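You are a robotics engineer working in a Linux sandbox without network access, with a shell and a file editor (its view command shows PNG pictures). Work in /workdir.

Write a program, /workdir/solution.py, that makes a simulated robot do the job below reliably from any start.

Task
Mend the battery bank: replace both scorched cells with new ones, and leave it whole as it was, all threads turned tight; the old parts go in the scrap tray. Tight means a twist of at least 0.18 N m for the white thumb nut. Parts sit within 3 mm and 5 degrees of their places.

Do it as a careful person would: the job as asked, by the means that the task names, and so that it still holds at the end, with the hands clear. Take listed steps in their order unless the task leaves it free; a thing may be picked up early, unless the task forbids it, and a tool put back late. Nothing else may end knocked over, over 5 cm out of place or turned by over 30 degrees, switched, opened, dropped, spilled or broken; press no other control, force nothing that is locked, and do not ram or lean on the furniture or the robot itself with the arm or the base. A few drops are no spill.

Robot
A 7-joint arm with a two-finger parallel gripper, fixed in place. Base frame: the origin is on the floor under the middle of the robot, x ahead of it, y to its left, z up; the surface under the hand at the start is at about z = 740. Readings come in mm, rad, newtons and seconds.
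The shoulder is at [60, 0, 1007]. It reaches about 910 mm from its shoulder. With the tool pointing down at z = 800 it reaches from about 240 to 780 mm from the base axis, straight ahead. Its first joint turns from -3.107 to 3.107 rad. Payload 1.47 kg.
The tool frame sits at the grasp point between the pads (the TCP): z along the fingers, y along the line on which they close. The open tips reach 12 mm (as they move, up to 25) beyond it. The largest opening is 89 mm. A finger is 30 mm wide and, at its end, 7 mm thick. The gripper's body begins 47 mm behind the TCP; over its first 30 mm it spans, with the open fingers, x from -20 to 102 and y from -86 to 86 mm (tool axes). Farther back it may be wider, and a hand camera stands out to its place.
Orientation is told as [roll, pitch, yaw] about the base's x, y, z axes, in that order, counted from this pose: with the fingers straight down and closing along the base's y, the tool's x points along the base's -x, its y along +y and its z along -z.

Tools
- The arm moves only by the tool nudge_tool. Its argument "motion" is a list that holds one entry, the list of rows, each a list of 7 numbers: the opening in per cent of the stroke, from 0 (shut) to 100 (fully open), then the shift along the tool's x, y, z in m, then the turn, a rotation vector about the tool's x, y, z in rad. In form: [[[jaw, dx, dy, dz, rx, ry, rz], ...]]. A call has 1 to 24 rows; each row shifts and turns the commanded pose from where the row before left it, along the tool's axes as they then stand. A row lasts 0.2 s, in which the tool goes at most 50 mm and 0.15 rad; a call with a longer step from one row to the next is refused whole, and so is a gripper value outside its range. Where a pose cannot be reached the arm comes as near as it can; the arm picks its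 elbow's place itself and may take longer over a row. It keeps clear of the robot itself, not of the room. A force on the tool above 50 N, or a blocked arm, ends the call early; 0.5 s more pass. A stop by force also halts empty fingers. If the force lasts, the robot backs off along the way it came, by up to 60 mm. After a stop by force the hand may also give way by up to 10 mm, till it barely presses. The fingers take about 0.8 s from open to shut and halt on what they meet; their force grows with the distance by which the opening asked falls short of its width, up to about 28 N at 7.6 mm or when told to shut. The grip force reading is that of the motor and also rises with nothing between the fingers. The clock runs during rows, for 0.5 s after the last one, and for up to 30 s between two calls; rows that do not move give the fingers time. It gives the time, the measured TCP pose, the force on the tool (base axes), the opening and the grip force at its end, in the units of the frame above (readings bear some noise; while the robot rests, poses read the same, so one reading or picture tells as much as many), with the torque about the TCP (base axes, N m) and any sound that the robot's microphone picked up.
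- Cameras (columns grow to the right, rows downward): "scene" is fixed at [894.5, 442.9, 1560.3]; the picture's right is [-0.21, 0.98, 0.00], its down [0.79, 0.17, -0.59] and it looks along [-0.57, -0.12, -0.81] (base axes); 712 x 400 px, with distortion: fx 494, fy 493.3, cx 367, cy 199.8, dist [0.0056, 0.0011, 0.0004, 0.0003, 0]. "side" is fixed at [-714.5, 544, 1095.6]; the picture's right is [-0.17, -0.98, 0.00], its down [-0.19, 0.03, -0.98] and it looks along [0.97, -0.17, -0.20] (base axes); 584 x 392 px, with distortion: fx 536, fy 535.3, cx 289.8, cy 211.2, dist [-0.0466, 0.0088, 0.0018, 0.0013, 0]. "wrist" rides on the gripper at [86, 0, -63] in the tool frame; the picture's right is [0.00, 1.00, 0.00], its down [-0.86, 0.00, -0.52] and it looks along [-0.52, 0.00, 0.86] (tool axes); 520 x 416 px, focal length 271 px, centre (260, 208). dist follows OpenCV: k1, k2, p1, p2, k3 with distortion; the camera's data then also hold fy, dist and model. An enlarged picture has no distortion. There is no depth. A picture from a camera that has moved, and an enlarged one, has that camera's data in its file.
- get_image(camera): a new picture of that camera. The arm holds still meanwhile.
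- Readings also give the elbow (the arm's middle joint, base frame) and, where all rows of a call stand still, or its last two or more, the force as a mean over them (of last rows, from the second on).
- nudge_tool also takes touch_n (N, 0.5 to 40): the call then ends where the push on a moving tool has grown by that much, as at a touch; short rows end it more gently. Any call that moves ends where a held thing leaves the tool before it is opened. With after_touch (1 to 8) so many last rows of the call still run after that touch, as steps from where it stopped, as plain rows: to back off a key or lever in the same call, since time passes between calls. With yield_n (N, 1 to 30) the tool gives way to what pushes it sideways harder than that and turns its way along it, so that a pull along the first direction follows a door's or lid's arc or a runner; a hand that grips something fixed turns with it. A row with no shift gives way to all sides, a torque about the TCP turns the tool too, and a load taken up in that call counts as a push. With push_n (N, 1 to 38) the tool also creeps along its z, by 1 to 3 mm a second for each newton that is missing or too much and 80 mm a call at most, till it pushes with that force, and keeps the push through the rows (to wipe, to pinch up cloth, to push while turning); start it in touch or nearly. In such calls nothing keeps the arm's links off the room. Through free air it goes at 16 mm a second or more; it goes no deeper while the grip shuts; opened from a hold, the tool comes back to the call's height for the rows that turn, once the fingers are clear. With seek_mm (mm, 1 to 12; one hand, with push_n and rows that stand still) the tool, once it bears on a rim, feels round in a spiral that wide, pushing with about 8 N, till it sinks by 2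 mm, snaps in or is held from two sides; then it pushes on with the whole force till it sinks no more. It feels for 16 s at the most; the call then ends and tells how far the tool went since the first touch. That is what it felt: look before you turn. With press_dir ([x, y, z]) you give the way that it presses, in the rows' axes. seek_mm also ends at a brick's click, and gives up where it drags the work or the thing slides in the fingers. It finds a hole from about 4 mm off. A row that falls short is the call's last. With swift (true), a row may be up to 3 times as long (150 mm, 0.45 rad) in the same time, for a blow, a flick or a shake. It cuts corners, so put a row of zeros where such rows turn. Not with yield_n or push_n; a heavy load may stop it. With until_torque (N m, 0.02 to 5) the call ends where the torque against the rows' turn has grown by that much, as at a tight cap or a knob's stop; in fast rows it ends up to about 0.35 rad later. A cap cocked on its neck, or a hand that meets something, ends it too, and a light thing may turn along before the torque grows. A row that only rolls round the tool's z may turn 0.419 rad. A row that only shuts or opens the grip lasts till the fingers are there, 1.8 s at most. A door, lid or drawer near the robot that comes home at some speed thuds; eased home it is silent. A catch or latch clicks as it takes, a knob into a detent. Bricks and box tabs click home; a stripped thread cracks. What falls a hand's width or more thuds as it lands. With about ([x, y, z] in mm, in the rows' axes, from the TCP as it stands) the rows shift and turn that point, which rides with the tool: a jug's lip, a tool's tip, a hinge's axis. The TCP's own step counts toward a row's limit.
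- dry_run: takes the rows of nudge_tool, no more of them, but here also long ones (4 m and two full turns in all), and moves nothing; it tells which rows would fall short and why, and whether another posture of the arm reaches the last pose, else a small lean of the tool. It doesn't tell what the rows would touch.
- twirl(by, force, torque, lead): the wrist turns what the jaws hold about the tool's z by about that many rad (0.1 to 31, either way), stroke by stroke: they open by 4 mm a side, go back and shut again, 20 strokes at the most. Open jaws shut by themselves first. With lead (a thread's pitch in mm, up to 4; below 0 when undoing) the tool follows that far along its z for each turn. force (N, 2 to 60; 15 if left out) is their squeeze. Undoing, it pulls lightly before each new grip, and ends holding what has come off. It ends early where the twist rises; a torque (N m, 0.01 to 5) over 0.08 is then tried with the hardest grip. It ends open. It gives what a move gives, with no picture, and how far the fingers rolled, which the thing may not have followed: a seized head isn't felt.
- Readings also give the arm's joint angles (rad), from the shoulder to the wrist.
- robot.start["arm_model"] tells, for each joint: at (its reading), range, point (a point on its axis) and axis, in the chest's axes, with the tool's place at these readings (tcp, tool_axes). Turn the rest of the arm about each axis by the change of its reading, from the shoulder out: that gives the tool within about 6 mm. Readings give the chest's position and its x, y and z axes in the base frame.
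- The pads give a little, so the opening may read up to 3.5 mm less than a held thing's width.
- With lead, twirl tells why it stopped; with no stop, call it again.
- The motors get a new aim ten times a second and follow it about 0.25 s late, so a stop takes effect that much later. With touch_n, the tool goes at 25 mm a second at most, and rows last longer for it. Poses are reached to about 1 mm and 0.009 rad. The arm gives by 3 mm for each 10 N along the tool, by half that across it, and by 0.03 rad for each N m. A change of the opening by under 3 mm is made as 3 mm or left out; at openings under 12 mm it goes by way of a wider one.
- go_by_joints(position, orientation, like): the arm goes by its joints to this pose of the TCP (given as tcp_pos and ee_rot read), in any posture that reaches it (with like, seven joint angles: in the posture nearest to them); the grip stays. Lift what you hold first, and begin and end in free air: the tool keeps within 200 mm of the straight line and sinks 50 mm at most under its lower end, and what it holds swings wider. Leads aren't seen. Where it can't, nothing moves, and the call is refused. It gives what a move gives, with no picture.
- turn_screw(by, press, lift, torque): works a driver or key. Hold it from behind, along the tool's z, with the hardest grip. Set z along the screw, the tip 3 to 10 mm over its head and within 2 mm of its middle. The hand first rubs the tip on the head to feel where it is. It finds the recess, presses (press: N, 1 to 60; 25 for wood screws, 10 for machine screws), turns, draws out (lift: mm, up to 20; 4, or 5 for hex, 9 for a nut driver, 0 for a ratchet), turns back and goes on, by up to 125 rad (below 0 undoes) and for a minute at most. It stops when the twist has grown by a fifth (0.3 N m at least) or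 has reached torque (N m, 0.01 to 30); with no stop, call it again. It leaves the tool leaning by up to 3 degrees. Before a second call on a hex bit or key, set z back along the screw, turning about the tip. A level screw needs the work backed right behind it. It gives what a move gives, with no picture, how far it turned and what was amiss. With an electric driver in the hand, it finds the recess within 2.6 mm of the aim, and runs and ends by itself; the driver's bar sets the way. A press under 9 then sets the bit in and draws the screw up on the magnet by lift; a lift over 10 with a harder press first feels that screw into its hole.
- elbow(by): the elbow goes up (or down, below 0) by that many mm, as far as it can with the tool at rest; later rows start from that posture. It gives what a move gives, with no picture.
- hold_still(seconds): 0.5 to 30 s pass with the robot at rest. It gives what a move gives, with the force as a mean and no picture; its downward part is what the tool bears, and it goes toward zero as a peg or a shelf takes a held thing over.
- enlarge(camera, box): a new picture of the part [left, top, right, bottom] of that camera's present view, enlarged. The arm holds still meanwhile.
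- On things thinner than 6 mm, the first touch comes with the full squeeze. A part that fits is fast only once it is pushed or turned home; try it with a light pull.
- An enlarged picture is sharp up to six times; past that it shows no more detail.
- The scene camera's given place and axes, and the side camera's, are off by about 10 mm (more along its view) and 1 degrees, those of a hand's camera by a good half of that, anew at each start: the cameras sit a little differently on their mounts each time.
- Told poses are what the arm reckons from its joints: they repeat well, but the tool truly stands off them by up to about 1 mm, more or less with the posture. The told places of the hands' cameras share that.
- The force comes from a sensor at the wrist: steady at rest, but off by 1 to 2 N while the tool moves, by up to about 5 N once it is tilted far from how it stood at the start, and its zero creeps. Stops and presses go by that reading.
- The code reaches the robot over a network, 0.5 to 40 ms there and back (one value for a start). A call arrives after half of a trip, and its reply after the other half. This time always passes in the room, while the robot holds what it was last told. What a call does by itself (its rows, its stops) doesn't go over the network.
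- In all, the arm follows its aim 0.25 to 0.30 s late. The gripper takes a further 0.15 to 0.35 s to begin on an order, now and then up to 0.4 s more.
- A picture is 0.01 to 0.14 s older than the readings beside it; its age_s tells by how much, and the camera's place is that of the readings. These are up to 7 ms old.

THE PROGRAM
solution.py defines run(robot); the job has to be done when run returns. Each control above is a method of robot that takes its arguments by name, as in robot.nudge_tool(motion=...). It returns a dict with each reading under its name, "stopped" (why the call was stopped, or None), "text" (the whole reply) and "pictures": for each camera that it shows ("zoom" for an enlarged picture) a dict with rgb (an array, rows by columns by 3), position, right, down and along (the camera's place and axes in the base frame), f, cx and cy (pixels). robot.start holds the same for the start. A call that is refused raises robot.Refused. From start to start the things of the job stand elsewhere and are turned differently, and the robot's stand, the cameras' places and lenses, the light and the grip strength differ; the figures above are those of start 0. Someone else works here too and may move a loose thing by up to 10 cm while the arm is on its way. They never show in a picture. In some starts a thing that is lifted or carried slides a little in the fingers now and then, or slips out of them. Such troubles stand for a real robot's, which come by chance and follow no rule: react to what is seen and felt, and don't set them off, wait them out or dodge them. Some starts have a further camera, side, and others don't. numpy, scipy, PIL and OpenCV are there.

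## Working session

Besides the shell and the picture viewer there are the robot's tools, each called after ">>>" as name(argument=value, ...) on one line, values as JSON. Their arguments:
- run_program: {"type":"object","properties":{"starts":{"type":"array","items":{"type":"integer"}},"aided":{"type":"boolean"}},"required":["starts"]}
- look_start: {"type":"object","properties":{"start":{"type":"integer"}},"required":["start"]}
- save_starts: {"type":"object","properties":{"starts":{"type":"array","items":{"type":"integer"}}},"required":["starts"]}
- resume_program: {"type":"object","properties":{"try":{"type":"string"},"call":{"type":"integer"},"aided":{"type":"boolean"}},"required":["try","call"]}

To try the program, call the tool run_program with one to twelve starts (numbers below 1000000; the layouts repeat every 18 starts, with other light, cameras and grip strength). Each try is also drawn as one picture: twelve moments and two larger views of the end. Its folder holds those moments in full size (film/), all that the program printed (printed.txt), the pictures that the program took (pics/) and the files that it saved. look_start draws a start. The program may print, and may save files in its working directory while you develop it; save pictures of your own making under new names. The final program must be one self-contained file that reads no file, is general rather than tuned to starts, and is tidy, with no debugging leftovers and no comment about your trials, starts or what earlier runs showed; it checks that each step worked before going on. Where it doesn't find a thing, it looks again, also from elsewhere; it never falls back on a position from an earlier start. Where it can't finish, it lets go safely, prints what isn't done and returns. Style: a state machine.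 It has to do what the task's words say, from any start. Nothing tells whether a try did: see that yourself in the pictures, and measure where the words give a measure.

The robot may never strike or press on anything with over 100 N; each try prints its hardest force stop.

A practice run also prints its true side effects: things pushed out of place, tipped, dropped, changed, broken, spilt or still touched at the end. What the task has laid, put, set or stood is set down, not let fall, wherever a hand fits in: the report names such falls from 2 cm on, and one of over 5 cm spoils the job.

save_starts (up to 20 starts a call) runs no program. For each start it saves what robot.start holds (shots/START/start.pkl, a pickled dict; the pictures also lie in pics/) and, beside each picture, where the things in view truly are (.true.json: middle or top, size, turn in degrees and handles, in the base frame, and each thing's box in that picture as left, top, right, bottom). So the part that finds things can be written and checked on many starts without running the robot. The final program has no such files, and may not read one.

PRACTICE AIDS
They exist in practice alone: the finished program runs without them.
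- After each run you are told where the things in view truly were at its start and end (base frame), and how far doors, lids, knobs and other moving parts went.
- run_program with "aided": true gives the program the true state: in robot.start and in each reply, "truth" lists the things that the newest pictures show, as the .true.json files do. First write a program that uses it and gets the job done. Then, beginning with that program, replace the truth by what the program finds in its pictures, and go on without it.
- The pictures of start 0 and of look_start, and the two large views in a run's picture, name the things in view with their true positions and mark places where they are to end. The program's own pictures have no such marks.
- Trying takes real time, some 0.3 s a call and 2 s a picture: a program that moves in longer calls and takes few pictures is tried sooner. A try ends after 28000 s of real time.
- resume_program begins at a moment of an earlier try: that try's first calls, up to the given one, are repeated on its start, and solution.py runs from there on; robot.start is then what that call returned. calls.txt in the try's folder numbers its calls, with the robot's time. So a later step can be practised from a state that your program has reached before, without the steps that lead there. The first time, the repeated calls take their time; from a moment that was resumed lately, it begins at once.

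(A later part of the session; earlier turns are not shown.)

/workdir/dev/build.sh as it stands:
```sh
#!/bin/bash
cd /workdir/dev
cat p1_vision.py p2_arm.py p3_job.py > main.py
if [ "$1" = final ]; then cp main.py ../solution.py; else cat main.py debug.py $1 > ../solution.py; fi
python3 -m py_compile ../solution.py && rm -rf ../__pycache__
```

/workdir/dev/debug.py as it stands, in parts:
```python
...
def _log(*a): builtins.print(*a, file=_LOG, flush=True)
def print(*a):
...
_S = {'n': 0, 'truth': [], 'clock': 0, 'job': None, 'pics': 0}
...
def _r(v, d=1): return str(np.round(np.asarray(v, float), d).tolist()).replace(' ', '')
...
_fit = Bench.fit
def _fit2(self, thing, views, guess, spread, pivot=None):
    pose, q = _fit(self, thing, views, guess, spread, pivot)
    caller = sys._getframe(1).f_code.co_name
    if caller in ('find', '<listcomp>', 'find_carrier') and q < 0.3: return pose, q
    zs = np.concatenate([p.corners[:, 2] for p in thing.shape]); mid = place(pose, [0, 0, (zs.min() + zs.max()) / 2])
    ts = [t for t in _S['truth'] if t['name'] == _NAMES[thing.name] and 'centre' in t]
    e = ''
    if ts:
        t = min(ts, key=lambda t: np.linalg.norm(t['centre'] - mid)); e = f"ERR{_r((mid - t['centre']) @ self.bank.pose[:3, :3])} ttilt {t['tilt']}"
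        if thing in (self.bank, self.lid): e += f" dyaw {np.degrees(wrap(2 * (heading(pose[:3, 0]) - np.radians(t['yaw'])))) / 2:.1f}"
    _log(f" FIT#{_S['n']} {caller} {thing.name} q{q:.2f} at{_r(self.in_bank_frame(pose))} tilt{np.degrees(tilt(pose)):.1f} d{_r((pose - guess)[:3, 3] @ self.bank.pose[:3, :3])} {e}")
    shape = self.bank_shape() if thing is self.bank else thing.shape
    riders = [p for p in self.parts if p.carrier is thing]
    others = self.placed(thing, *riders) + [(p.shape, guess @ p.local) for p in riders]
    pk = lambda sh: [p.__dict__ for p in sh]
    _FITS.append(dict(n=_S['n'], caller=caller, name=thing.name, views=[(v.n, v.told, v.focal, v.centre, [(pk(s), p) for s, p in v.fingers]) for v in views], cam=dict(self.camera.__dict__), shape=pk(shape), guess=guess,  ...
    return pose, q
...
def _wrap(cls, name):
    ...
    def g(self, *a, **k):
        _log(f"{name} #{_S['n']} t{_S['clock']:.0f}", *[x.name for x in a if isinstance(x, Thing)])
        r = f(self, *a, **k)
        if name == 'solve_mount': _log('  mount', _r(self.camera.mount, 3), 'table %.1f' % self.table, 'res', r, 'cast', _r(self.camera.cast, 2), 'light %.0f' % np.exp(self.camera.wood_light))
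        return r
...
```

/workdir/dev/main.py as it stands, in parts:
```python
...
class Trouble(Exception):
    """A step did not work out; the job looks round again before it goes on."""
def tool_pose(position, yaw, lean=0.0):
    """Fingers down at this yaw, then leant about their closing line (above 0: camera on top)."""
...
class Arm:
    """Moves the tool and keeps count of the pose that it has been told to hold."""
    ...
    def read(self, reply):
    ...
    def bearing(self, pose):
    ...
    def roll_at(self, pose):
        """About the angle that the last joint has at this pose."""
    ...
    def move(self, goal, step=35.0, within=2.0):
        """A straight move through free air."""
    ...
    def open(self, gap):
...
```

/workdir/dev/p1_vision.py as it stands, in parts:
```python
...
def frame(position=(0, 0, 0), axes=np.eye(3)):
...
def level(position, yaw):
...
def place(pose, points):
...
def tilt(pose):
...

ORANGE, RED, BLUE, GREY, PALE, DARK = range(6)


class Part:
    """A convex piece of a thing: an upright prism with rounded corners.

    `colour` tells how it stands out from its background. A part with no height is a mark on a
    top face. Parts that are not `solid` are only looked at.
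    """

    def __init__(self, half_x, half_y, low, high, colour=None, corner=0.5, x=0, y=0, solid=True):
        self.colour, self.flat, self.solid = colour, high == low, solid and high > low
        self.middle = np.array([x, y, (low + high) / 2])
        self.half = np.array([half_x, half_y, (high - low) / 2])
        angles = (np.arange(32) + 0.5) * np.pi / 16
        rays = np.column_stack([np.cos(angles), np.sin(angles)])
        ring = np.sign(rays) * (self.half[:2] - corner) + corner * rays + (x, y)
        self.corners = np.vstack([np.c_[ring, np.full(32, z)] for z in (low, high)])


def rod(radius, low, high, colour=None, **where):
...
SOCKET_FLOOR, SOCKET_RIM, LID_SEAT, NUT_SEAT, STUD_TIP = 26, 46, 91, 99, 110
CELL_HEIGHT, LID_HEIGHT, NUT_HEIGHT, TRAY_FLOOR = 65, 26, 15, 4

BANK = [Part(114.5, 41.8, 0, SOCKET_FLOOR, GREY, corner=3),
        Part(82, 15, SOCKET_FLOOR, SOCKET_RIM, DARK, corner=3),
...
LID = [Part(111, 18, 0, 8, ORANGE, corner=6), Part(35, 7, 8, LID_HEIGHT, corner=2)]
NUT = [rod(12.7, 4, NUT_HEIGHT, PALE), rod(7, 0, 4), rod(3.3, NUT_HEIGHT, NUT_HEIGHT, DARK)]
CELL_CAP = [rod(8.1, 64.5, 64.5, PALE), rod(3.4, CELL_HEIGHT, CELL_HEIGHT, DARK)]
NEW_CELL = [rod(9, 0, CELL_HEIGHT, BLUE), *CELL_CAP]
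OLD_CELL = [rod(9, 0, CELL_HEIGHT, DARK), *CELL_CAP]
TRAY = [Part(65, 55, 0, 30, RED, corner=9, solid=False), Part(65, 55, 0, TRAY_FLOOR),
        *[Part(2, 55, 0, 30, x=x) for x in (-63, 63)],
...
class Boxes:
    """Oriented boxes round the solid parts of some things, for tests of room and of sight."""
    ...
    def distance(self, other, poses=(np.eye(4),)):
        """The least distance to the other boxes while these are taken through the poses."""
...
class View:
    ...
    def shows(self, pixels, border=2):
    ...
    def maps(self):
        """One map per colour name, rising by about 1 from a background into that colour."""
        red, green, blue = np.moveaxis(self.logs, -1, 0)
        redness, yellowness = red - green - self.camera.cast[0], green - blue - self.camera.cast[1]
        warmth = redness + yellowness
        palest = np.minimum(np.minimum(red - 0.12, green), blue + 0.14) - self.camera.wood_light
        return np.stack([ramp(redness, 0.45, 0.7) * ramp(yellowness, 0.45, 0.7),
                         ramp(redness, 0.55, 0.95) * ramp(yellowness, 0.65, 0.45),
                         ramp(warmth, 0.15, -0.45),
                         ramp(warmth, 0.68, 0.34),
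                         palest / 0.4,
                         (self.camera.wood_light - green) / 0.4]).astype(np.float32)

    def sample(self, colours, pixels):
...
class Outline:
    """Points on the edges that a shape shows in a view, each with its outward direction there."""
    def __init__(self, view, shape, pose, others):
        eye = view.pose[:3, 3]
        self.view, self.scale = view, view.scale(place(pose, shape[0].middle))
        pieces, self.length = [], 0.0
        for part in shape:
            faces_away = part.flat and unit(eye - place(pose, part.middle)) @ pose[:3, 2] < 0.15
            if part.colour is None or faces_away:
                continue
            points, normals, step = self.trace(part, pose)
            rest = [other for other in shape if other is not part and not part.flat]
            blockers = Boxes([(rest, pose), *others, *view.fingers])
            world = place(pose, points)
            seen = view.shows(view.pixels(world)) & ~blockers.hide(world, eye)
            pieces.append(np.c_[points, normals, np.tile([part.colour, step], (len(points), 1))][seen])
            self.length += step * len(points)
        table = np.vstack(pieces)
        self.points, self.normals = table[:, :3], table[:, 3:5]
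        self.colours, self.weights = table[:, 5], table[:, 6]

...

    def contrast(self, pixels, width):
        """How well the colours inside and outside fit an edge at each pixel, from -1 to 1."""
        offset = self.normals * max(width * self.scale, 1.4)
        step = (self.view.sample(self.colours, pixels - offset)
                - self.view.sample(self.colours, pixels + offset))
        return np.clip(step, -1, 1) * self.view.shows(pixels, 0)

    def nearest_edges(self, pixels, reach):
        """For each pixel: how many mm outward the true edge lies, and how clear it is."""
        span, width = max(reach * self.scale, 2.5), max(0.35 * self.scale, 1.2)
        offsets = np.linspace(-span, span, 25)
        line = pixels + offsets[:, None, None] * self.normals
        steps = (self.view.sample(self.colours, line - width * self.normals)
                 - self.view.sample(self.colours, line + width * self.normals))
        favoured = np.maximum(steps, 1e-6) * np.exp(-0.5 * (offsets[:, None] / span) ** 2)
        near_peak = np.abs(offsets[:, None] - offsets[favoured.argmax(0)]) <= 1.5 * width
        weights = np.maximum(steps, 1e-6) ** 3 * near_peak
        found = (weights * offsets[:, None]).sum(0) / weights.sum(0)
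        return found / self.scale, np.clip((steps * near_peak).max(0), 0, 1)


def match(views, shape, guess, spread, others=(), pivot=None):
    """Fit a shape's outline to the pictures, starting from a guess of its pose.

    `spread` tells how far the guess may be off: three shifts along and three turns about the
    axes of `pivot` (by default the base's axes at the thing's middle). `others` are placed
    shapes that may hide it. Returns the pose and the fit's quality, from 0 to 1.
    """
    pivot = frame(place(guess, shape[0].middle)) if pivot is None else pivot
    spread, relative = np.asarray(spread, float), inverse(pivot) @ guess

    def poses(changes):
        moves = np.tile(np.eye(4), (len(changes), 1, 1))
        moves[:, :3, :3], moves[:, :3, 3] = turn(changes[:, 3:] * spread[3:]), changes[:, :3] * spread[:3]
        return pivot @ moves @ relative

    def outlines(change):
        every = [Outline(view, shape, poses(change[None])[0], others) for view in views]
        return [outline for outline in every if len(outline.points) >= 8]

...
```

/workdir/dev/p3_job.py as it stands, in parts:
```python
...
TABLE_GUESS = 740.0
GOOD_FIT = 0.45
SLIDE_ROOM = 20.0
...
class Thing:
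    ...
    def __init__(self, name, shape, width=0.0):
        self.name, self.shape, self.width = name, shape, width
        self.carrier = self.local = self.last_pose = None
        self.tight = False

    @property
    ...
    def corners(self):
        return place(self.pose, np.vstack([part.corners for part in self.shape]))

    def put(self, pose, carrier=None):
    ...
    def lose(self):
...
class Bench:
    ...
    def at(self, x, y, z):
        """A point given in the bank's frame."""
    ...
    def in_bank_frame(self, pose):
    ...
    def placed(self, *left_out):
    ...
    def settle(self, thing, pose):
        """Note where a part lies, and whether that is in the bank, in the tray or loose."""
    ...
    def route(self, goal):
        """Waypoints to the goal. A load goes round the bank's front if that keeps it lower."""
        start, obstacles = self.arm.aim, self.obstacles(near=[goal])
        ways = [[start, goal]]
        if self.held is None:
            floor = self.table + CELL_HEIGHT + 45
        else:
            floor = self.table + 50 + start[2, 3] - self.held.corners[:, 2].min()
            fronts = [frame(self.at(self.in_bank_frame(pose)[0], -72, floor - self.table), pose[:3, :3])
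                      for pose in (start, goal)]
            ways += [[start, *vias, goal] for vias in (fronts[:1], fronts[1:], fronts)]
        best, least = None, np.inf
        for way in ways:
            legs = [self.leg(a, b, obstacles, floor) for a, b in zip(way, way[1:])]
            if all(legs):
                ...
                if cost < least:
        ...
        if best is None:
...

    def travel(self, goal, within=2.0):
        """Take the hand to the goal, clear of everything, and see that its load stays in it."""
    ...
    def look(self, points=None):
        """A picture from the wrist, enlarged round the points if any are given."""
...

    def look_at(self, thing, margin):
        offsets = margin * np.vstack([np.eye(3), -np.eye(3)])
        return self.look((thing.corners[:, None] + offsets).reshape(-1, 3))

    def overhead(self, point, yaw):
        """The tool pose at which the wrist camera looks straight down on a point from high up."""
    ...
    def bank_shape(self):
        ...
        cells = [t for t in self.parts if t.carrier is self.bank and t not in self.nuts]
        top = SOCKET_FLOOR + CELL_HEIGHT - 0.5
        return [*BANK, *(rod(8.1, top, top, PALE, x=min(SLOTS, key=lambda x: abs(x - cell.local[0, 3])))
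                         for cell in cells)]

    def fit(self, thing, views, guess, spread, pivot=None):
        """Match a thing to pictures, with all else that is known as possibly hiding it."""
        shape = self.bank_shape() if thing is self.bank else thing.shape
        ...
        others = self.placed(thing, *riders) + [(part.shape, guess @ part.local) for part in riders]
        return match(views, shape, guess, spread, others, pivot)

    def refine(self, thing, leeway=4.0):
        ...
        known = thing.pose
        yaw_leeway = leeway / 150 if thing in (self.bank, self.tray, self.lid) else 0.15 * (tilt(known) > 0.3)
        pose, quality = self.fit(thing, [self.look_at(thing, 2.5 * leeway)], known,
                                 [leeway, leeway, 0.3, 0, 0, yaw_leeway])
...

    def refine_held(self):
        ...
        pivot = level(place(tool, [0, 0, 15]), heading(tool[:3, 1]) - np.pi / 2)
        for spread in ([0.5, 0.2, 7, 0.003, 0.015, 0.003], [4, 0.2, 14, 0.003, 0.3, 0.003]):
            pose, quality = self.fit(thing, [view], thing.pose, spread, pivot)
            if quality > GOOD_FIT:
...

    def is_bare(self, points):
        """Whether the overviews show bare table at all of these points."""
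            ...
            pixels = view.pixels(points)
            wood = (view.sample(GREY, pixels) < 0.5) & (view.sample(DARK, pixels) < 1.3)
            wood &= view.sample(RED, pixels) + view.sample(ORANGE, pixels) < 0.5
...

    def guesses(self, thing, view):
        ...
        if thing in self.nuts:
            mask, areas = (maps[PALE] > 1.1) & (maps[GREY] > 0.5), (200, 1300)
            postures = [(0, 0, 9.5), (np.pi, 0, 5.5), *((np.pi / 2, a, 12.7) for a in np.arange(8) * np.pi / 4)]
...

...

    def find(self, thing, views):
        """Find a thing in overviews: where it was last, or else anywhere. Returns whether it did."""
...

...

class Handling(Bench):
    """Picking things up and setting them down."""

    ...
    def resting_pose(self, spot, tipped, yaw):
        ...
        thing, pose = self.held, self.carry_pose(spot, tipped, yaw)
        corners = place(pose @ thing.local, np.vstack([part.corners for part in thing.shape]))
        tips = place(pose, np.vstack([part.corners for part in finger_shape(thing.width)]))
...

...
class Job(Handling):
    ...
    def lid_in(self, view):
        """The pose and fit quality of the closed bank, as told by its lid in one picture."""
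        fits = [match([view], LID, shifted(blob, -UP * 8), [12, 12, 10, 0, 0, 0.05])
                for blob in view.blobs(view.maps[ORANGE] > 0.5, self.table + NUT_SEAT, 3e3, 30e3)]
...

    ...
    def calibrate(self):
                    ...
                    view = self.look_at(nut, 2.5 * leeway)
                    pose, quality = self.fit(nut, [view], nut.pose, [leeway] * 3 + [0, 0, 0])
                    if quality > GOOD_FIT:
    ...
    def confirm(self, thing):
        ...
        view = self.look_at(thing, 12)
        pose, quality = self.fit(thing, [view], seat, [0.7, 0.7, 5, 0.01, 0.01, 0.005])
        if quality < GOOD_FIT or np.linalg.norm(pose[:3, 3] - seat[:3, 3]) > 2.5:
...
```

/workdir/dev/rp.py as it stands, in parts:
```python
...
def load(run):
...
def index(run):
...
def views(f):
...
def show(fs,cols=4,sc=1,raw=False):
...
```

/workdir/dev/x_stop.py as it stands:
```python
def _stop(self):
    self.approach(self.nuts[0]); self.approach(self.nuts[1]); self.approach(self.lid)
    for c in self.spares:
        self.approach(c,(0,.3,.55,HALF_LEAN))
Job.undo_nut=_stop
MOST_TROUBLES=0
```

View /tmp/m.png

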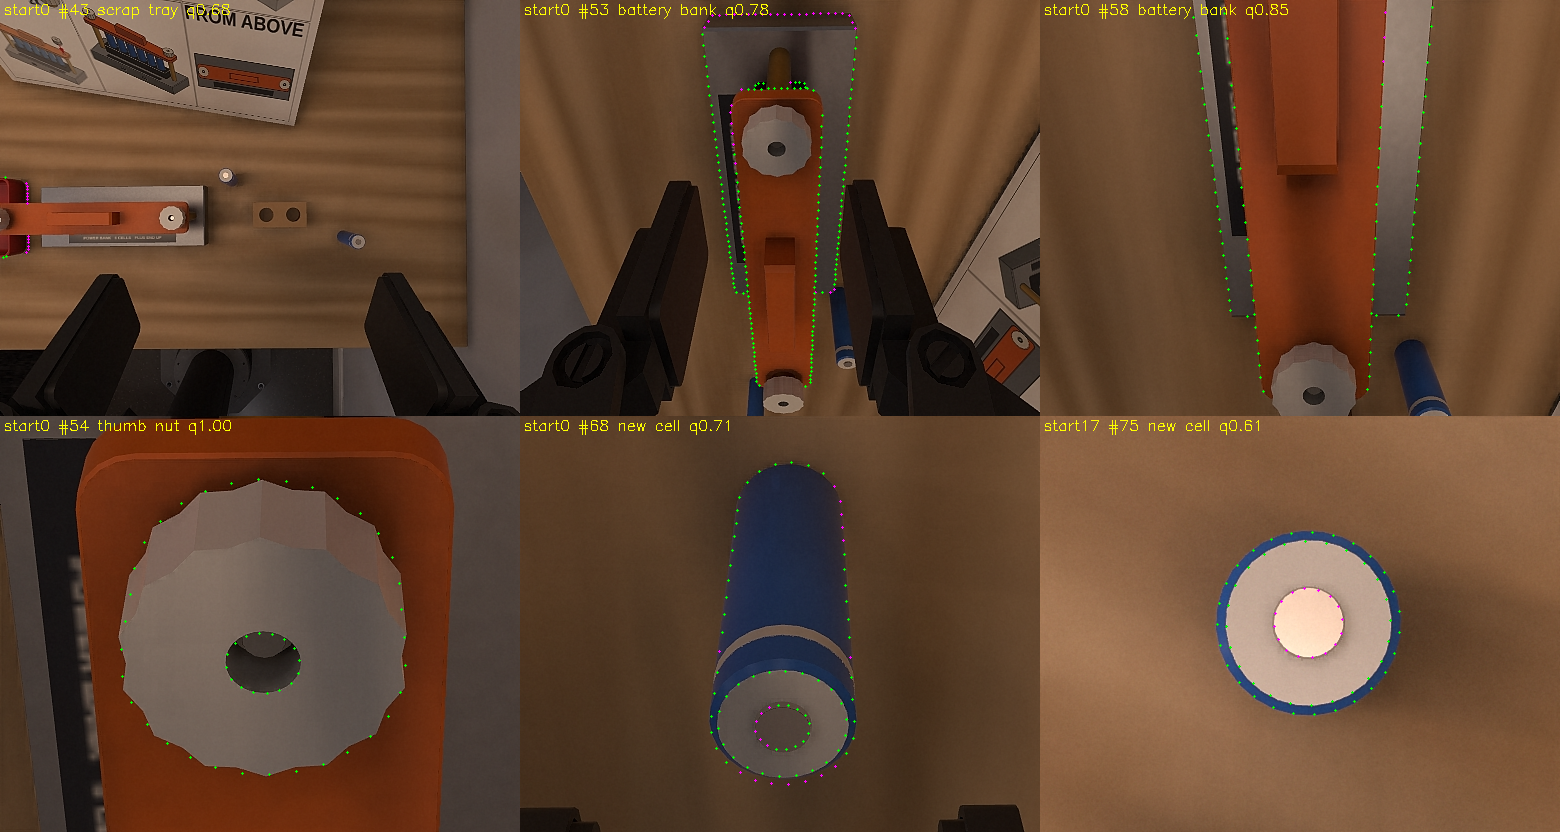

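```bash
cd /workdir/dev && python3 - <<'E'
s=open('p1_vision.py').read()
s=s.replace('''CELL_CAP = [rod(8.1, 64.5, 64.5, PALE), rod(3.4, CELL_HEIGHT, CELL_HEIGHT, DARK)]
NEW_CELL = [rod(9, 0, CELL_HEIGHT, BLUE), *CELL_CAP]
OLD_CELL = [rod(9, 0, CELL_HEIGHT, DARK), *CELL_CAP]
''','''NEW_CELL = [rod(9, 0, CELL_CAP, BLUE), rod(8.1, CELL_CAP, CELL_CAP, PALE)]
OLD_CELL = [rod(9, 0, CELL_CAP, DARK), rod(8.1, CELL_CAP, CELL_CAP, PALE)]
''')
s=s.replace("CELL_HEIGHT, LID_HEIGHT, NUT_HEIGHT, TRAY_FLOOR = 65, 26, 15, 4","CELL_CAP, CELL_BAND, LID_HEIGHT, NUT_HEIGHT, TRAY_FLOOR = 63.8, 56.2, 26, 15, 4")
s=s.replace('''        palest = np.minimum(np.minimum(red - 0.12, green), blue + 0.14) - self.camera.wood_light
''','''        paleness = (green + np.minimum(np.minimum(redness - 0.12, 0), 0.14 - yellowness)
                    - self.camera.wood_light + 0.28) / 0.4
''').replace('''                         palest / 0.4,
                         (self.camera.wood_light - green) / 0.4]).astype(np.float32)''','''                         paleness, -paleness]).astype(np.float32)''')
s=s.replace("def match(views, shape, guess, spread, others=(), pivot=None):","def match(view, shape, guess, spread, others=(), pivot=None, least_seen=0.3):")
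s=s.replace('''    shapes that may hide it. Returns the pose and the fit's quality, from 0 to 1.''','''    shapes that may hide it. Returns the pose and the fit's quality, from 0 to 1, which drops
    where less than the share `least_seen` of the outline is in sight.''')
s=s.replace("Fit a shape's outline to the pictures,","Fit a shape's outline to a picture,")
a=s.index("    def outlines(change):")
s=s[:a]+'''    def outline_at(change):
        return Outline(view, shape, poses(change[None])[0], others)

    def pixels(outline, changes):
        moved = poses(changes)
        return view.pixels(outline.points @ moved[:, :3, :3].swapaxes(1, 2) + moved[:, None, :3, 3])

    change, random = np.zeros(6), np.random.default_rng(0)
    for count, scatter, width in ((1200, 1.0, 2.2), (400, 0.3, 1.5)):
        trials = change + np.vstack([np.zeros(6), random.normal(0, scatter, (count, 6))]) * (spread > 0)
        outline = outline_at(change)
        if len(outline.points) < 8:
            return guess, 0.0
        scores = outline.contrast(pixels(outline, trials), width) @ outline.weights / outline.weights.sum()
        change = trials[np.argmax(scores - 0.01 * (trials ** 2).sum(1))]
    for reach in (2.5, 1.8, 1.2, 0.9, 0.9):
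        outline = outline_at(change)
        spots = pixels(outline, change + np.vstack([np.zeros(6), 0.01 * np.eye(6)]))
        slopes = ((spots[1:] - spots[0]) * outline.normals).sum(-1) / (0.01 * outline.scale)
        errors, clarity = outline.nearest_edges(spots[0], reach)
        noise = max(0.4 * reach, 0.7 / outline.scale)
        weights = outline.weights / 8 * clarity ** 2 / (noise ** 2 + errors ** 2)
        change = change + np.linalg.solve(np.eye(6) + (slopes * weights) @ slopes.T,
                                          slopes @ (weights * errors) - change)
    outline = outline_at(change)
    found = outline.contrast(pixels(outline, change[None])[0], 0.7) @ outline.weights
    return poses(change[None])[0], max(found, 0.0) / max(outline.weights.sum(), least_seen * outline.length)
'''
open('p1_vision.py','w').write(s)

s=open('p3_job.py').read()
s=s.replace("self.table + CELL_HEIGHT + 45","self.table + 110").replace("top = SOCKET_FLOOR + CELL_HEIGHT - 0.5","top = SOCKET_FLOOR + CELL_CAP")
s=s.replace("def fit(self, thing, views, guess, spread, pivot=None):","def fit(self, thing, view, guess, spread, **options):").replace("Match a thing to pictures,","Match a thing to a picture,")
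s=s.replace("return match(views, shape, guess, spread, others, pivot)","return match(view, shape, guess, spread, others, **options)")
s=s.replace("[self.look_at(thing, 2.5 * leeway)]","self.look_at(thing, 2.5 * leeway)").replace("thing, [view], thing.pose, spread, pivot)","thing, view, thing.pose, spread, pivot=pivot)")
s=s.replace("match([view]","match(view").replace("nut, [view],","nut, view,").replace("thing, [view], seat","thing, view, seat")
s=s.replace('''    def look_at(self, thing, margin):
        offsets = margin * np.vstack([np.eye(3), -np.eye(3)])
        return self.look((thing.corners[:, None] + offsets).reshape(-1, 3))
''','''    def look_at(self, thing, margin, pose=None):
        corners = place(thing.pose if pose is None else pose, thing.hull)
        return self.look((corners[:, None] + margin * np.vstack([np.eye(3), -np.eye(3)])).reshape(-1, 3))
''')
s=s.replace("        return place(self.pose, np.vstack([part.corners for part in self.shape]))","        return place(self.pose, self.hull)")
s=s.replace("        self.tight = False\n","        self.hull = np.vstack([part.corners for part in shape])\n        self.tight = False\n")
s=s.replace("corners = place(pose @ thing.local, np.vstack([part.corners for part in thing.shape]))","corners = place(pose @ thing.local, thing.hull)")
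s=s.replace("(view.sample(DARK, pixels) < 1.3)","(view.sample(DARK, pixels) < 1.5)")
s=s.replace("(maps[PALE] > 1.1) & (maps[GREY] > 0.5)","(maps[PALE] > 1.0) & (maps[GREY] > 0.5)")
a=s.index("    def find(self, thing, views):"); b=s.index("class Handling")
s=s[:a]+'''    def find(self, thing, overview):
        """Look for a thing in an overview, first where it was last. Returns whether it is found.

        Whatever looks a little like it is enlarged and judged in that picture.
        """
        def fits(view, guesses, leeway):
            for guess in guesses:
                if not self.is_taken(thing, guess):
                    turning = 0.008 * leeway if thing.is_big else 0.025 * leeway * (tilt(guess) > 0.3)
                    yield self.fit(thing, view, guess, [leeway, leeway, 0, 0, 0, turning], least_seen=0.65)

        for guesses in ([] if thing.last_pose is None else [thing.last_pose], self.guesses(thing, overview)):
            likely = sorted((fit for fit in fits(overview, guesses, 8) if fit[1] > 0.22), key=lambda fit: -fit[1])
            likely = [pose for pose, _ in likely]
            for _ in range(4):
                if not likely:
                    break
                middles = np.array([place(pose, thing.shape[0].middle) for pose in likely])
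                near = np.linalg.norm(overview.pixels(middles) - overview.pixels(middles[0]), axis=1) < 15
                view = self.look_at(thing, 25, likely[0])
                pose, quality = max(fits(view, [pose for pose, yes in zip(likely, near) if yes], 3),
                                    key=lambda fit: fit[1], default=(None, 0))
                if quality > SURE_FIT:
                    self.settle(thing, pose) if thing in self.parts else thing.put(pose)
                    return True
                likely = [pose for pose, yes in zip(likely, near) if not yes]
        return False

    def is_taken(self, thing, pose):
        """Whether a part, at this pose, would be inside another thing or off the bench."""
        x, y, _ = self.in_bank_frame(pose)
        body = Boxes([(thing.shape[:1], pose)])
        return thing in self.parts and (abs(x) > 450 or abs(y) > 300
                                        or body.distance(Boxes(self.placed(thing))) < -7)

    def survey(self):
        """Look over the bench until the bank, the tray and every loose part are found."""
        loose = [thing for thing in self.parts if thing.carrier is not self.bank
                 and (thing.last_pose is not None or thing in self.spares)]
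        missing, self.overviews = [self.bank, self.tray, *loose], []
        for thing in loose:
            thing.lose()
        for x, y in ((-110, 10), (170, 10), (30, 120), (30, -90), (-280, -40), (300, 120), (300, -90)):
            self.travel(self.overhead(self.at(x, y, 0), self.yaw))
            self.overviews.append(self.look())
            missing = [thing for thing in missing if not self.find(thing, self.overviews[-1])]
            if not missing and len(self.overviews) > 1:
                return
        raise Trouble('not found: ' + ', '.join(thing.name for thing in missing))


'''+s[b:]
s=s.replace("GOOD_FIT = 0.45","GOOD_FIT, SURE_FIT = 0.45, 0.55")
s=s.replace("        self.tight = False\n","        self.is_big = shape[0].half.max() > 50\n        self.tight = False\n")
s=s.replace("if thing in (self.bank, self.tray, self.lid) else 0.15","if thing.is_big else 0.15")
open('p3_job.py','w').write(s)

s=open('debug.py').read()
s=s.replace("def _fit2(self, thing, views, guess, spread, pivot=None):\n    pose, q = _fit(self, thing, views, guess, spread, pivot)","def _fit2(self, thing, view, guess, spread, **options):\n    pose, q = _fit(self, thing, view, guess, spread, **options); views = [view]; pivot = options")
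s=s.replace("if caller in ('find', '<listcomp>', 'find_carrier') and q < 0.3","if caller == 'fits' and (q < 0.25 or view.focal < 272)")
s=s.replace("mid = place(pose, [0, 0, (zs.min() + zs.max()) / 2])","mid = place(pose, [0, 0, 32.5 if 'cell' in thing.name else (zs.min() + zs.max()) / 2])")
s=s.replace("if name == 'solve_mount':","if name == 'solve_mount' and a[1] < 1:").replace('''        _log(f"{name} #{_S['n']}''','''        if name != 'solve_mount': _log(f"{name} #{_S['n']}''')
s=s.replace('''    _log(f" FIT#''','''    if caller != 'calibrate' or q < 0.7: _log(f" FIT#''')
open('debug.py','w').write(s)
E
echo "MOST_TROUBLES=1" > x_stop.py; ./build.sh x_stop.py
```

```text
(no output)
```

>>> run_program(starts=[0,3], aided=true)

```text
start 0: the program ran to its end; ended at 265 s after 176 calls; force stops 0; side effects: none; picture: runs/014_start0/film.png
truly, at the start (base frame, mm): blue cell middle [378.0, 470.0, 798.0], turned -45.0 degrees; blue cell middle [566.0, 353.0, 772.0], turned 104.0 degrees; blue cell middle [414.0, 433.0, 798.0], turned -45.0 degrees; blue cell middle [433.0, 414.0, 798.0], turned -45.0 degrees; blue cell middle [622.0, 177.0, 772.0], turned 6.0 degrees; blue cell middle [470.0, 378.0, 798.0], turned -45.0 degrees; orange contact lid middle [424.0, 424.0, 844.0], turned -45.0 degrees; white thumb nut middle [354.0, 493.0, 846.0], turned -45.0 degrees; white thumb nut middle [493.0, 354.0, 846.0], turned -45.0 degrees; scorched cell middle [396.0, 451.0, 798.0], turned -45.0 degrees; scorched cell middle [451.0, 396.0, 798.0], turned -45.0 degrees; scrap tray top [268.0, 579.0, 744.0], turned -45.0 degrees; scrap tray middle [268.0, 579.0, 755.0], turned -45.0 degrees; white patch lead middle [47.0, 631.0, 742.0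]; battery bank case middle [424.0, 424.0, 795.0], turned -45.0 degrees; yellow patch lead middle [125.0, 709.0, 742.0]
truly, at the end (base frame, mm): blue cell middle [377.0, 469.0, 798.0], turned -45.0 degrees; blue cell middle [566.0, 353.0, 772.0], turned 104.0 degrees; blue cell middle [414.0, 433.0, 798.0], turned -45.0 degrees; blue cell middle [433.0, 414.0, 798.0], turned -45.0 degrees; blue cell middle [622.0, 177.0, 772.0], turned 6.0 degrees; blue cell middle [470.0, 378.0, 798.0], turned -45.0 degrees; orange contact lid middle [424.0, 423.0, 844.0], turned -45.0 degrees; white thumb nut middle [277.0, 422.0, 747.0], turned -59.0 degrees; white thumb nut middle [425.0, 276.0, 747.0], turned -37.0 degrees; scorched cell middle [396.0, 451.0, 798.0], turned -45.0 degrees; scorched cell middle [451.0, 396.0, 798.0], turned -45.0 degrees; scrap tray top [268.0, 579.0, 744.0], turned -45.0 degrees; battery bank case middle [424.0, 423.0, 795.0], turned -45.0 degrees; cell holder middle [579.0, 268.0, 750.0], turned -45.0 degrees; scrap tray middle [268.0, 579.0, 755.0], turned -45.0 degrees; leaflet middle [645.0, 570.0, 873.0], turned -55.0 degrees
undo_nut: the thumb nut cannot be made out in the fingers
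undo_nut: the thumb nut cannot be made out in the fingers
The job is not finished: scorched cells not in the tray (2), new cells not in the bank (2), nuts not tightened (2).

start 3: the program ran to its end; ended at 278 s after 179 calls; force stops 0; side effects: none; picture: runs/014_start3/film.png
truly, at the start (base frame, mm): blue cell middle [749.0, 65.0, 798.0], turned -90.0 degrees; blue cell middle [647.0, -62.0, 772.0], turned 144.0 degrees; blue cell middle [749.0, 13.0, 798.0], turned -90.0 degrees; blue cell middle [749.0, -13.0, 798.0], turned -90.0 degrees; blue cell middle [873.0, -162.0, 772.0], turned 130.0 degrees; blue cell middle [749.0, -65.0, 798.0], turned -90.0 degrees; orange contact lid middle [749.0, 0.0, 844.0], turned -90.0 degrees; white thumb nut middle [749.0, 98.0, 846.0], turned -90.0 degrees; white thumb nut middle [749.0, -98.0, 846.0], turned -90.0 degrees; scorched cell middle [749.0, 39.0, 798.0], turned -90.0 degrees; scorched cell middle [749.0, -39.0, 798.0], turned -90.0 degrees; scrap tray top [749.0, 220.0, 744.0], turned -90.0 degrees; scrap tray middle [749.0, 220.0, 755.0], turned -90.0 degrees; battery bank case middle [749.0, 0.0, 795.0], turned -90.0 degrees; white patch lead middle [629.0, 413.0, 742.0]
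truly, at the end (base frame, mm): blue cell middle [749.0, 65.0, 798.0], turned -90.0 degrees; blue cell middle [647.0, -62.0, 772.0], turned 144.0 degrees; blue cell middle [748.0, 13.0, 798.0], turned -90.0 degrees; blue cell middle [748.0, -13.0, 798.0], turned -90.0 degrees; blue cell middle [873.0, -162.0, 772.0], turned 130.0 degrees; blue cell middle [748.0, -65.0, 798.0], turned -90.0 degrees; orange contact lid middle [748.0, 0.0, 844.0], turned -90.0 degrees; white thumb nut middle [644.0, 105.0, 747.0], turned -100.0 degrees; white thumb nut middle [644.0, -134.0, 747.0], turned -84.0 degrees; scorched cell middle [748.0, 39.0, 798.0], turned -90.0 degrees; scorched cell middle [748.0, -39.0, 798.0], turned -90.0 degrees; scrap tray top [749.0, 220.0, 744.0], turned -90.0 degrees; cell holder middle [749.0, -220.0, 750.0], turned -90.0 degrees; battery bank case middle [748.0, 0.0, 795.0], turned -90.0 degrees; scrap tray middle [749.0, 220.0, 755.0], turned -90.0 degrees; leaflet middle [1073.0, 7.0, 873.0], turned -73.0 degrees
undo_nut: the thumb nut cannot be made out in the fingers
undo_nut: the thumb nut cannot be made out in the fingers
The job is not finished: scorched cells not in the tray (2), new cells not in the bank (2), nuts not tightened (2).
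```

```bash
cd /workdir/dev; grep -n 'undo_nut' ../runs/014_start0/log.txt; grep -v '^  #' ../runs/014_start0/log.txt | sed -n 4,26p | cut -c1-140;  grep -B9 -m1 'refine_held' ../runs/014_start0/log.txt | cut -c1-140; python3 rp.py 014_start0:$(grep -m1 refine_held ../runs/014_start0/log.txt | sed 's/.*FIT#\([0-9]*\).*/\1/') 014_start3:$(grep -m1 refine_held ../runs/014_start3/log.txt | sed 's/.*FIT#\([0-9]*\).*/\1/')
```

```text
41:undo_nut #47 t46
92:PRINT undo_nut: the thumb nut cannot be made out in the fingers
117:undo_nut #117 t161
169:PRINT undo_nut: the thumb nut cannot be made out in the fingers
look_round #35 t36
survey #36 t38
 FIT#40 fits battery bank q0.66 at[-1.3,-0.0,0.0] tilt0.0 d[-0.5,0.1,0.0] ERR[-0.2,-0.6,-0.1] ttilt 0 dyaw 0.0
 FIT#41 fits scrap tray q0.76 at[-218.7,0.3,0.0] tilt0.0 d[-0.3,-0.2,0.0] ERR[1.1,0.2,-0.1] ttilt 0
 FIT#41 fits scrap tray q0.58 at[-228.6,10.5,0.0] tilt0.0 d[-0.8,-0.6,0.0] ERR[-8.9,10.4,-0.1] ttilt 0
 FIT#42 fits new cell q0.58 at[150.6,50.9,0.6] tilt0.0 d[-0.2,0.2,0.0] ERR[-0.2,0.2,1.0] ttilt 0
 FIT#42 fits new cell q0.29 at[113.3,48.7,9.0] tilt90.0 d[-0.6,-1.6,0.0] ERR[-5.2,0.9,-23.1] ttilt 0
 FIT#43 fits new cell q0.32 at[89.3,224.2,9.0] tilt90.0 d[-3.3,2.0,0.0] ERR[-88.7,191.3,-23.1] ttilt 0
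 FIT#43 fits new cell q0.32 at[36.0,259.2,9.0] tilt90.0 d[-2.5,3.3,0.0] ERR[-87.7,190.7,-23.1] ttilt 0
 FIT#47 fits new cell q0.70 at[315.3,-34.4,0.6] tilt0.0 d[-0.4,-0.1,0.0] ERR[0.5,-0.1,1.0] ttilt 0
undo_nut #47 t46
 FIT#51 refine battery bank q0.77 at[1.3,-0.1,-0.2] tilt0.0 d[1.3,-0.1,-0.2] ERR[1.1,-0.8,-0.3] ttilt 0 dyaw 0.0
 FIT#52 refine thumb nut q1.00 at[-97.7,0.3,99.0] tilt0.0 d[0.3,0.3,-0.0] ERR[1.7,0.2,0.4] ttilt 0
 FIT#96 refine_held thumb nut q0.38 at[-97.8,-0.2,124.1] tilt0.2 d[0.1,0.2,2.6] ERR[-1.2,-0.3,2.5] ttilt 0
 FIT#96 refine_held thumb nut q0.34 at[-94.3,2.0,121.1] tilt2.4 d[3.6,2.3,-0.4] ERR[2.0,1.7,-0.5] ttilt 0
PRINT undo_nut: the thumb nut cannot be made out in the fingers
recover #96 t138
park #97 t140
set_down #97 t140
survey #105 t153
 FIT#109 fits battery bank q0.65 at[-0.9,-0.4,0.0] tilt0.0 d[-0.5,0.1,0.0] ERR[0.2,0.3,-0.1] ttilt 0 dyaw 0.2
 FIT#110 fits scrap tray q0.74 at[-218.7,1.0,0.0] tilt0.0 d[0.3,0.2,0.0] ERR[1.4,-0.1,-0.1] ttilt 0
 FIT#111 fits thumb nut q0.93 at[-101.9,-103.4,4.0] tilt0.3 d[0.0,0.5,0.0] ERR[1.2,0.5,4.4] ttilt 0
  #87 t124 n10  p[-97.0,0.5,127.2] q7 1.78 F[0.0,-0.6,-0.3] Mz0.02 gap39.5  
  #88 t125 n1  p[-97.2,-0.4,127.4] q7 1.78 F[-1.9,-2.6,0.9] Mz0.00 gap25.6  
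  #89 t128 n10  p[-99.7,-1.2,128.1] q7 -1.81 F[-3.9,-1.8,0.7] Mz-0.03 gap25.3  
  #90 t129 n1  p[-99.8,-1.3,128.1] q7 -1.81 F[0.1,-0.7,-0.3] Mz0.00 gap39.1  
  #91 t132 n10  p[-97.2,0.9,127.2] q7 1.79 F[0.0,-0.7,-0.2] Mz0.00 gap39.1  
  #92 t133 n1  p[-97.5,-0.3,127.2] q7 1.79 F[-1.9,-2.6,0.8] Mz0.02 gap25.3  
  #93 t136 n10  p[-99.1,-0.7,127.9] q7 -1.80 F[-4.0,-0.8,0.4] Mz0.01 gap25.3  
  #94 t137 n2 touch_n=3.5 p[-96.8,0.5,135.0] q7 -1.80 F[0.2,-0.7,-0.2] Mz0.00 gap25.3  
  #95 t138 n3 touch_n=6.0 p[-97.1,0.1,144.5] q7 -1.80 F[0.2,-0.7,-0.2] Mz0.00 gap25.3  
 FIT#96 refine_held thumb nut q0.38 at[-97.8,-0.2,124.1] tilt0.2 d[0.1,0.2,2.6] ERR[-1.2,-0.3,2.5] ttilt 0
```

View /tmp/m.png

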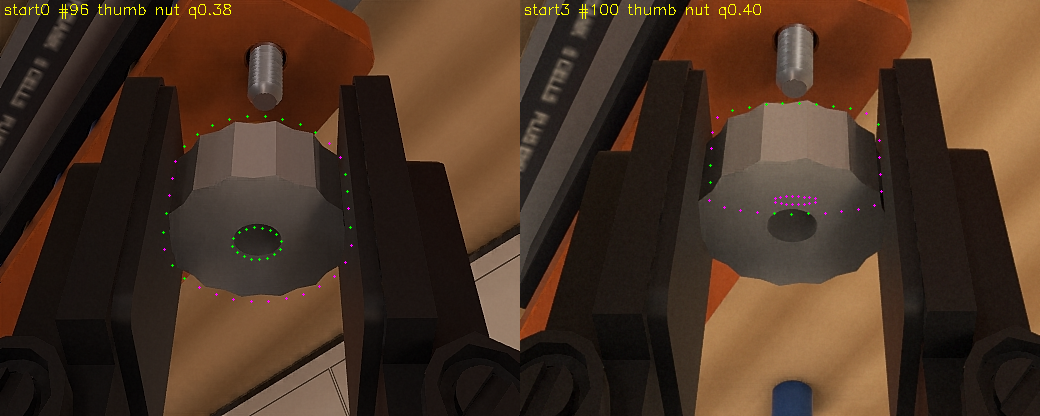

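```bash
cd /workdir/dev && python3 - <<'E'
s=open('p1_vision.py').read()
s=s.replace('''    `colour` tells how it stands out from its background. A part with no height is a mark on a
    top face.''','''    `colour` names the map, or two maps, in which it stands out. A part with no height is a mark
    on a top face.''')
s=s.replace("ORANGE, RED, BLUE, GREY, PALE, DARK = range(6)","ORANGE, RED, BLUE, GREY, PALE, DARK = range(6)\nWHITE = (PALE, GREY)")
s=s.replace("rod(12.7, 4, NUT_HEIGHT, PALE)","rod(12.7, 4, NUT_HEIGHT, WHITE)").replace("rod(9, 0, CELL_CAP, DARK), rod(8.1, CELL_CAP, CELL_CAP, PALE)","rod(9, 0, CELL_CAP, DARK), rod(8.1, CELL_CAP, CELL_CAP, WHITE)")
s=s.replace("SOCKET_FLOOR, GREY, corner=3)","SOCKET_FLOOR, (GREY, DARK), corner=3)")
s=s.replace('''            pieces.append(np.c_[points, normals, np.tile([part.colour, step], (len(points), 1))][seen])''','''            traits = np.tile([*np.resize(part.colour, 2), step], (len(points), 1))
            pieces.append(np.c_[points, normals, traits][seen])''')
s=s.replace("self.colours, self.weights = table[:, 5], table[:, 6]","self.colours, self.weights = table[:, 5:7].T, table[:, 7]")
s=s.replace('''    def contrast(self, pixels, width):''','''    def steps(self, pixels, width):
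        """By how much the colour falls off from so many pixels inside to as many outside."""
        return np.max([self.view.sample(colours, pixels - width * self.normals)
                       - self.view.sample(colours, pixels + width * self.normals)
                       for colours in self.colours], axis=0)

    def contrast(self, pixels, width):''')
s=s.replace('''        offset = self.normals * max(width * self.scale, 1.4)
        step = (self.view.sample(self.colours, pixels - offset)
                - self.view.sample(self.colours, pixels + offset))
        return np.clip(step, -1, 1) * self.view.shows(pixels, 0)''','''        return np.clip(self.steps(pixels, max(width * self.scale, 1.4)), -1, 1) * self.view.shows(pixels, 0)''')
s=s.replace('''        line = pixels + offsets[:, None, None] * self.normals
        steps = (self.view.sample(self.colours, line - width * self.normals)
                 - self.view.sample(self.colours, line + width * self.normals))
''','''        steps = self.steps(pixels + offsets[:, None, None] * self.normals, width)
''')
open('p1_vision.py','w').write(s)
s=open('p3_job.py').read()
s=s.replace("rod(8.1, top, top, PALE,","rod(8.1, top, top, WHITE,")
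open('p3_job.py','w').write(s)
E
cat > x_roll.py <<'E'
def run(robot):
    a=Arm(robot)
    for P in ([354,493,950],[749,98,900],[493,354,950]):
        a.move(tool_pose(np.array(P)+[0,0,0],a.bearing(frame(P))-np.pi)); P=np.array(P)
        for amp,step in ((1.9,.4),(1.9,.25),(1.6,.4),(1.3,.4)):
            out=[]
            for k in range(3):
                ang=(-1)**k*amp-a.roll_at(a.aim); c=int(abs(ang)/step)+1
                r=robot.nudge_tool(motion=[[[100,0,0,0,0,0,ang/c]]*c]); a.read(r); a.aim=a.aim@level((0,0,0),ang)
                out.append(f"{_r(a.pose[:3,3]-P)} q7 {a.last_joint:.2f} q3 {r['joint angles'][2]:.2f}")
            _log(P,amp,step,*out)
E
./build.sh x_roll.py; cat > t3.py <<'E'
exec(open('/workdir/dev/rp.py').read())
fs=[]
for run in ('014_start0','014_start3'):
    for f in load(run):
        if f['caller']=='refine_held' and f['spread'][0]<1:
            f['shape']=NUT; v=views(f)[0]; p,q=match(v,NUT,f['guess'],f['spread'],f['others'],**f['pivot']); f['pose'],f['q']=p,q; fs.append(f)
            print(q,(place(p,[0,0,7.5])-min(f['truth'],key=lambda t:np.linalg.norm(t['centre']-p[:3,3]))['centre']).round(1),(p-f['guess'])[:3,3].round(1))
show(fs,4)
E
python3 t3.py
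```

```text
0.49162015008688087 [-1.   0.7  1.7] [0.2 0.1 1.8]
0.6308861155281623 [ 1.4 -1.4 -0.7] [ 0.2 -0.1 -1.3]
0.6378878049635153 [-0.5 -0.2  0.1] [ 0.1 -0.2 -0. ]
0.6933816701021065 [-0.2 -1.1 -0.2] [ 0.1 -0.1 -1.8]
```

>>> run_program(starts=[3], aided=true)

```text
start 3: the program ran to its end; ended at 87 s after 39 calls; force stops 0; side effects: none; picture: runs/015_start3/film.png
truly, at the start (base frame, mm): blue cell middle [749.0, 65.0, 798.0], turned -90.0 degrees; blue cell middle [647.0, -62.0, 772.0], turned 144.0 degrees; blue cell middle [749.0, 13.0, 798.0], turned -90.0 degrees; blue cell middle [749.0, -13.0, 798.0], turned -90.0 degrees; blue cell middle [873.0, -162.0, 772.0], turned 130.0 degrees; blue cell middle [749.0, -65.0, 798.0], turned -90.0 degrees; orange contact lid middle [749.0, 0.0, 844.0], turned -90.0 degrees; white thumb nut middle [749.0, 98.0, 846.0], turned -90.0 degrees; white thumb nut middle [749.0, -98.0, 846.0], turned -90.0 degrees; scorched cell middle [749.0, 39.0, 798.0], turned -90.0 degrees; scorched cell middle [749.0, -39.0, 798.0], turned -90.0 degrees; scrap tray top [749.0, 220.0, 744.0], turned -90.0 degrees; scrap tray middle [749.0, 220.0, 755.0], turned -90.0 degrees; battery bank case middle [749.0, 0.0, 795.0], turned -90.0 degrees; white patch lead middle [629.0, 413.0, 742.0]
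truly, at the end (base frame, mm): blue cell middle [749.0, 65.0, 798.0], turned -90.0 degrees; blue cell middle [647.0, -62.0, 772.0], turned 144.0 degrees; blue cell middle [749.0, 13.0, 798.0], turned -90.0 degrees; blue cell middle [749.0, -13.0, 798.0], turned -90.0 degrees; blue cell middle [873.0, -162.0, 772.0], turned 130.0 degrees; blue cell middle [749.0, -65.0, 798.0], turned -90.0 degrees; orange contact lid middle [749.0, 0.0, 844.0], turned -90.0 degrees; white thumb nut middle [749.0, 98.0, 846.0], turned -90.0 degrees; white thumb nut middle [749.0, -98.0, 846.0], turned -90.0 degrees; scorched cell middle [749.0, 39.0, 798.0], turned -90.0 degrees; scorched cell middle [749.0, -39.0, 798.0], turned -90.0 degrees; scrap tray top [749.0, 220.0, 744.0], turned -90.0 degrees; white patch lead middle [629.0, 413.0, 742.0]; white plug middle [608.0, 515.0, 746.0], turned -180.0 degrees; white plug middle [650.0, 515.0, 746.0], turned 0.0 degrees; yellow patch lead middle [739.0, 413.0, 742.0]
```

```bash
cat /workdir/runs/015_start3/log.txt
```

```text
[354 493 950] 1.9 0.4 [-0.6,0.1,0.0] q7 1.71 q3 -0.70 [0.1,0.1,-0.2] q7 -1.94 q3 -0.13 [0.4,0.1,0.0] q7 1.71 q3 -0.70
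[354 493 950] 1.9 0.25 [0.2,0.3,0.0] q7 1.71 q3 -0.70 [0.0,0.0,0.3] q7 -1.93 q3 -0.11 [0.3,0.0,-0.3] q7 1.71 q3 -0.68
[354 493 950] 1.6 0.4 [-0.4,0.4,0.6] q7 1.42 q3 -0.62 [-0.2,-0.5,-0.1] q7 -1.64 q3 -0.15 [0.2,-0.4,0.8] q7 1.43 q3 -0.65
[354 493 950] 1.3 0.4 [-0.3,0.3,0.2] q7 1.14 q3 -0.59 [-0.1,-0.2,-0.2] q7 -1.36 q3 -0.23 [-0.2,0.1,-0.2] q7 1.15 q3 -0.58
[749  98 900] 1.9 0.4 [0.1,0.7,-1.0] q7 1.68 q3 -0.79 [0.0,0.8,-0.6] q7 -1.97 q3 -0.23 [0.1,1.3,0.6] q7 1.69 q3 -0.78
[749  98 900] 1.9 0.25 [0.1,0.4,-1.2] q7 1.68 q3 -0.78 [0.4,0.5,-0.8] q7 -1.99 q3 -0.28 [0.1,0.5,-1.0] q7 1.69 q3 -0.74
[749  98 900] 1.6 0.4 [0.5,0.2,-0.4] q7 1.40 q3 -0.70 [0.4,0.1,-1.1] q7 -1.70 q3 -0.32 [0.5,0.1,-1.8] q7 1.40 q3 -0.73
[749  98 900] 1.3 0.4 [-0.3,-0.1,-1.2] q7 1.10 q3 -0.69 [0.4,0.2,-0.3] q7 -1.40 q3 -0.34 [-0.1,0.4,-1.1] q7 1.11 q3 -0.69
[493 354 950] 1.9 0.4 [0.4,-0.5,0.2] q7 1.69 q3 -0.81 [0.1,0.1,0.5] q7 -1.96 q3 -0.25 [0.0,0.6,-0.4] q7 1.69 q3 -0.79
[493 354 950] 1.9 0.25 [0.0,0.6,-0.3] q7 1.69 q3 -0.79 [-0.4,1.2,-0.5] q7 -1.95 q3 -0.22 [-0.9,0.3,-0.4] q7 1.69 q3 -0.79
[493 354 950] 1.6 0.4 [0.2,0.1,0.0] q7 1.41 q3 -0.73 [0.2,0.4,0.3] q7 -1.67 q3 -0.27 [0.8,0.3,0.0] q7 1.41 q3 -0.74
[493 354 950] 1.3 0.4 [0.2,1.0,-0.3] q7 1.12 q3 -0.68 [0.2,0.0,-0.3] q7 -1.38 q3 -0.34 [0.3,-0.2,-0.6] q7 1.12 q3 -0.71
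```

```bash
cd /workdir/dev && python3 - <<'E'
s=open('p3_job.py').read()
a=s.index("        for spread in ([0.5, 0.2, 7"); b=s.index("    def is_bare")
s=s[:a]+'''        best, least = thing.pose, 0.3
        for spread in ([0.7, 0.2, 0.3, 0.003, 0.008, 0.003], [0.5, 0.2, 9, 0.003, 0.02, 0.003],
                       [4, 0.2, 14, 0.003, 0.3, 0.003]):
            pose, quality = self.fit(thing, view, thing.pose, spread, pivot=pivot)
            if quality > least:
                best, least = pose, quality + 0.1
        thing.put(best, self.arm)

'''+s[b:]
open('p3_job.py','w').write(s)
E
./build.sh x_stop.py
```

```text
(no output)
```

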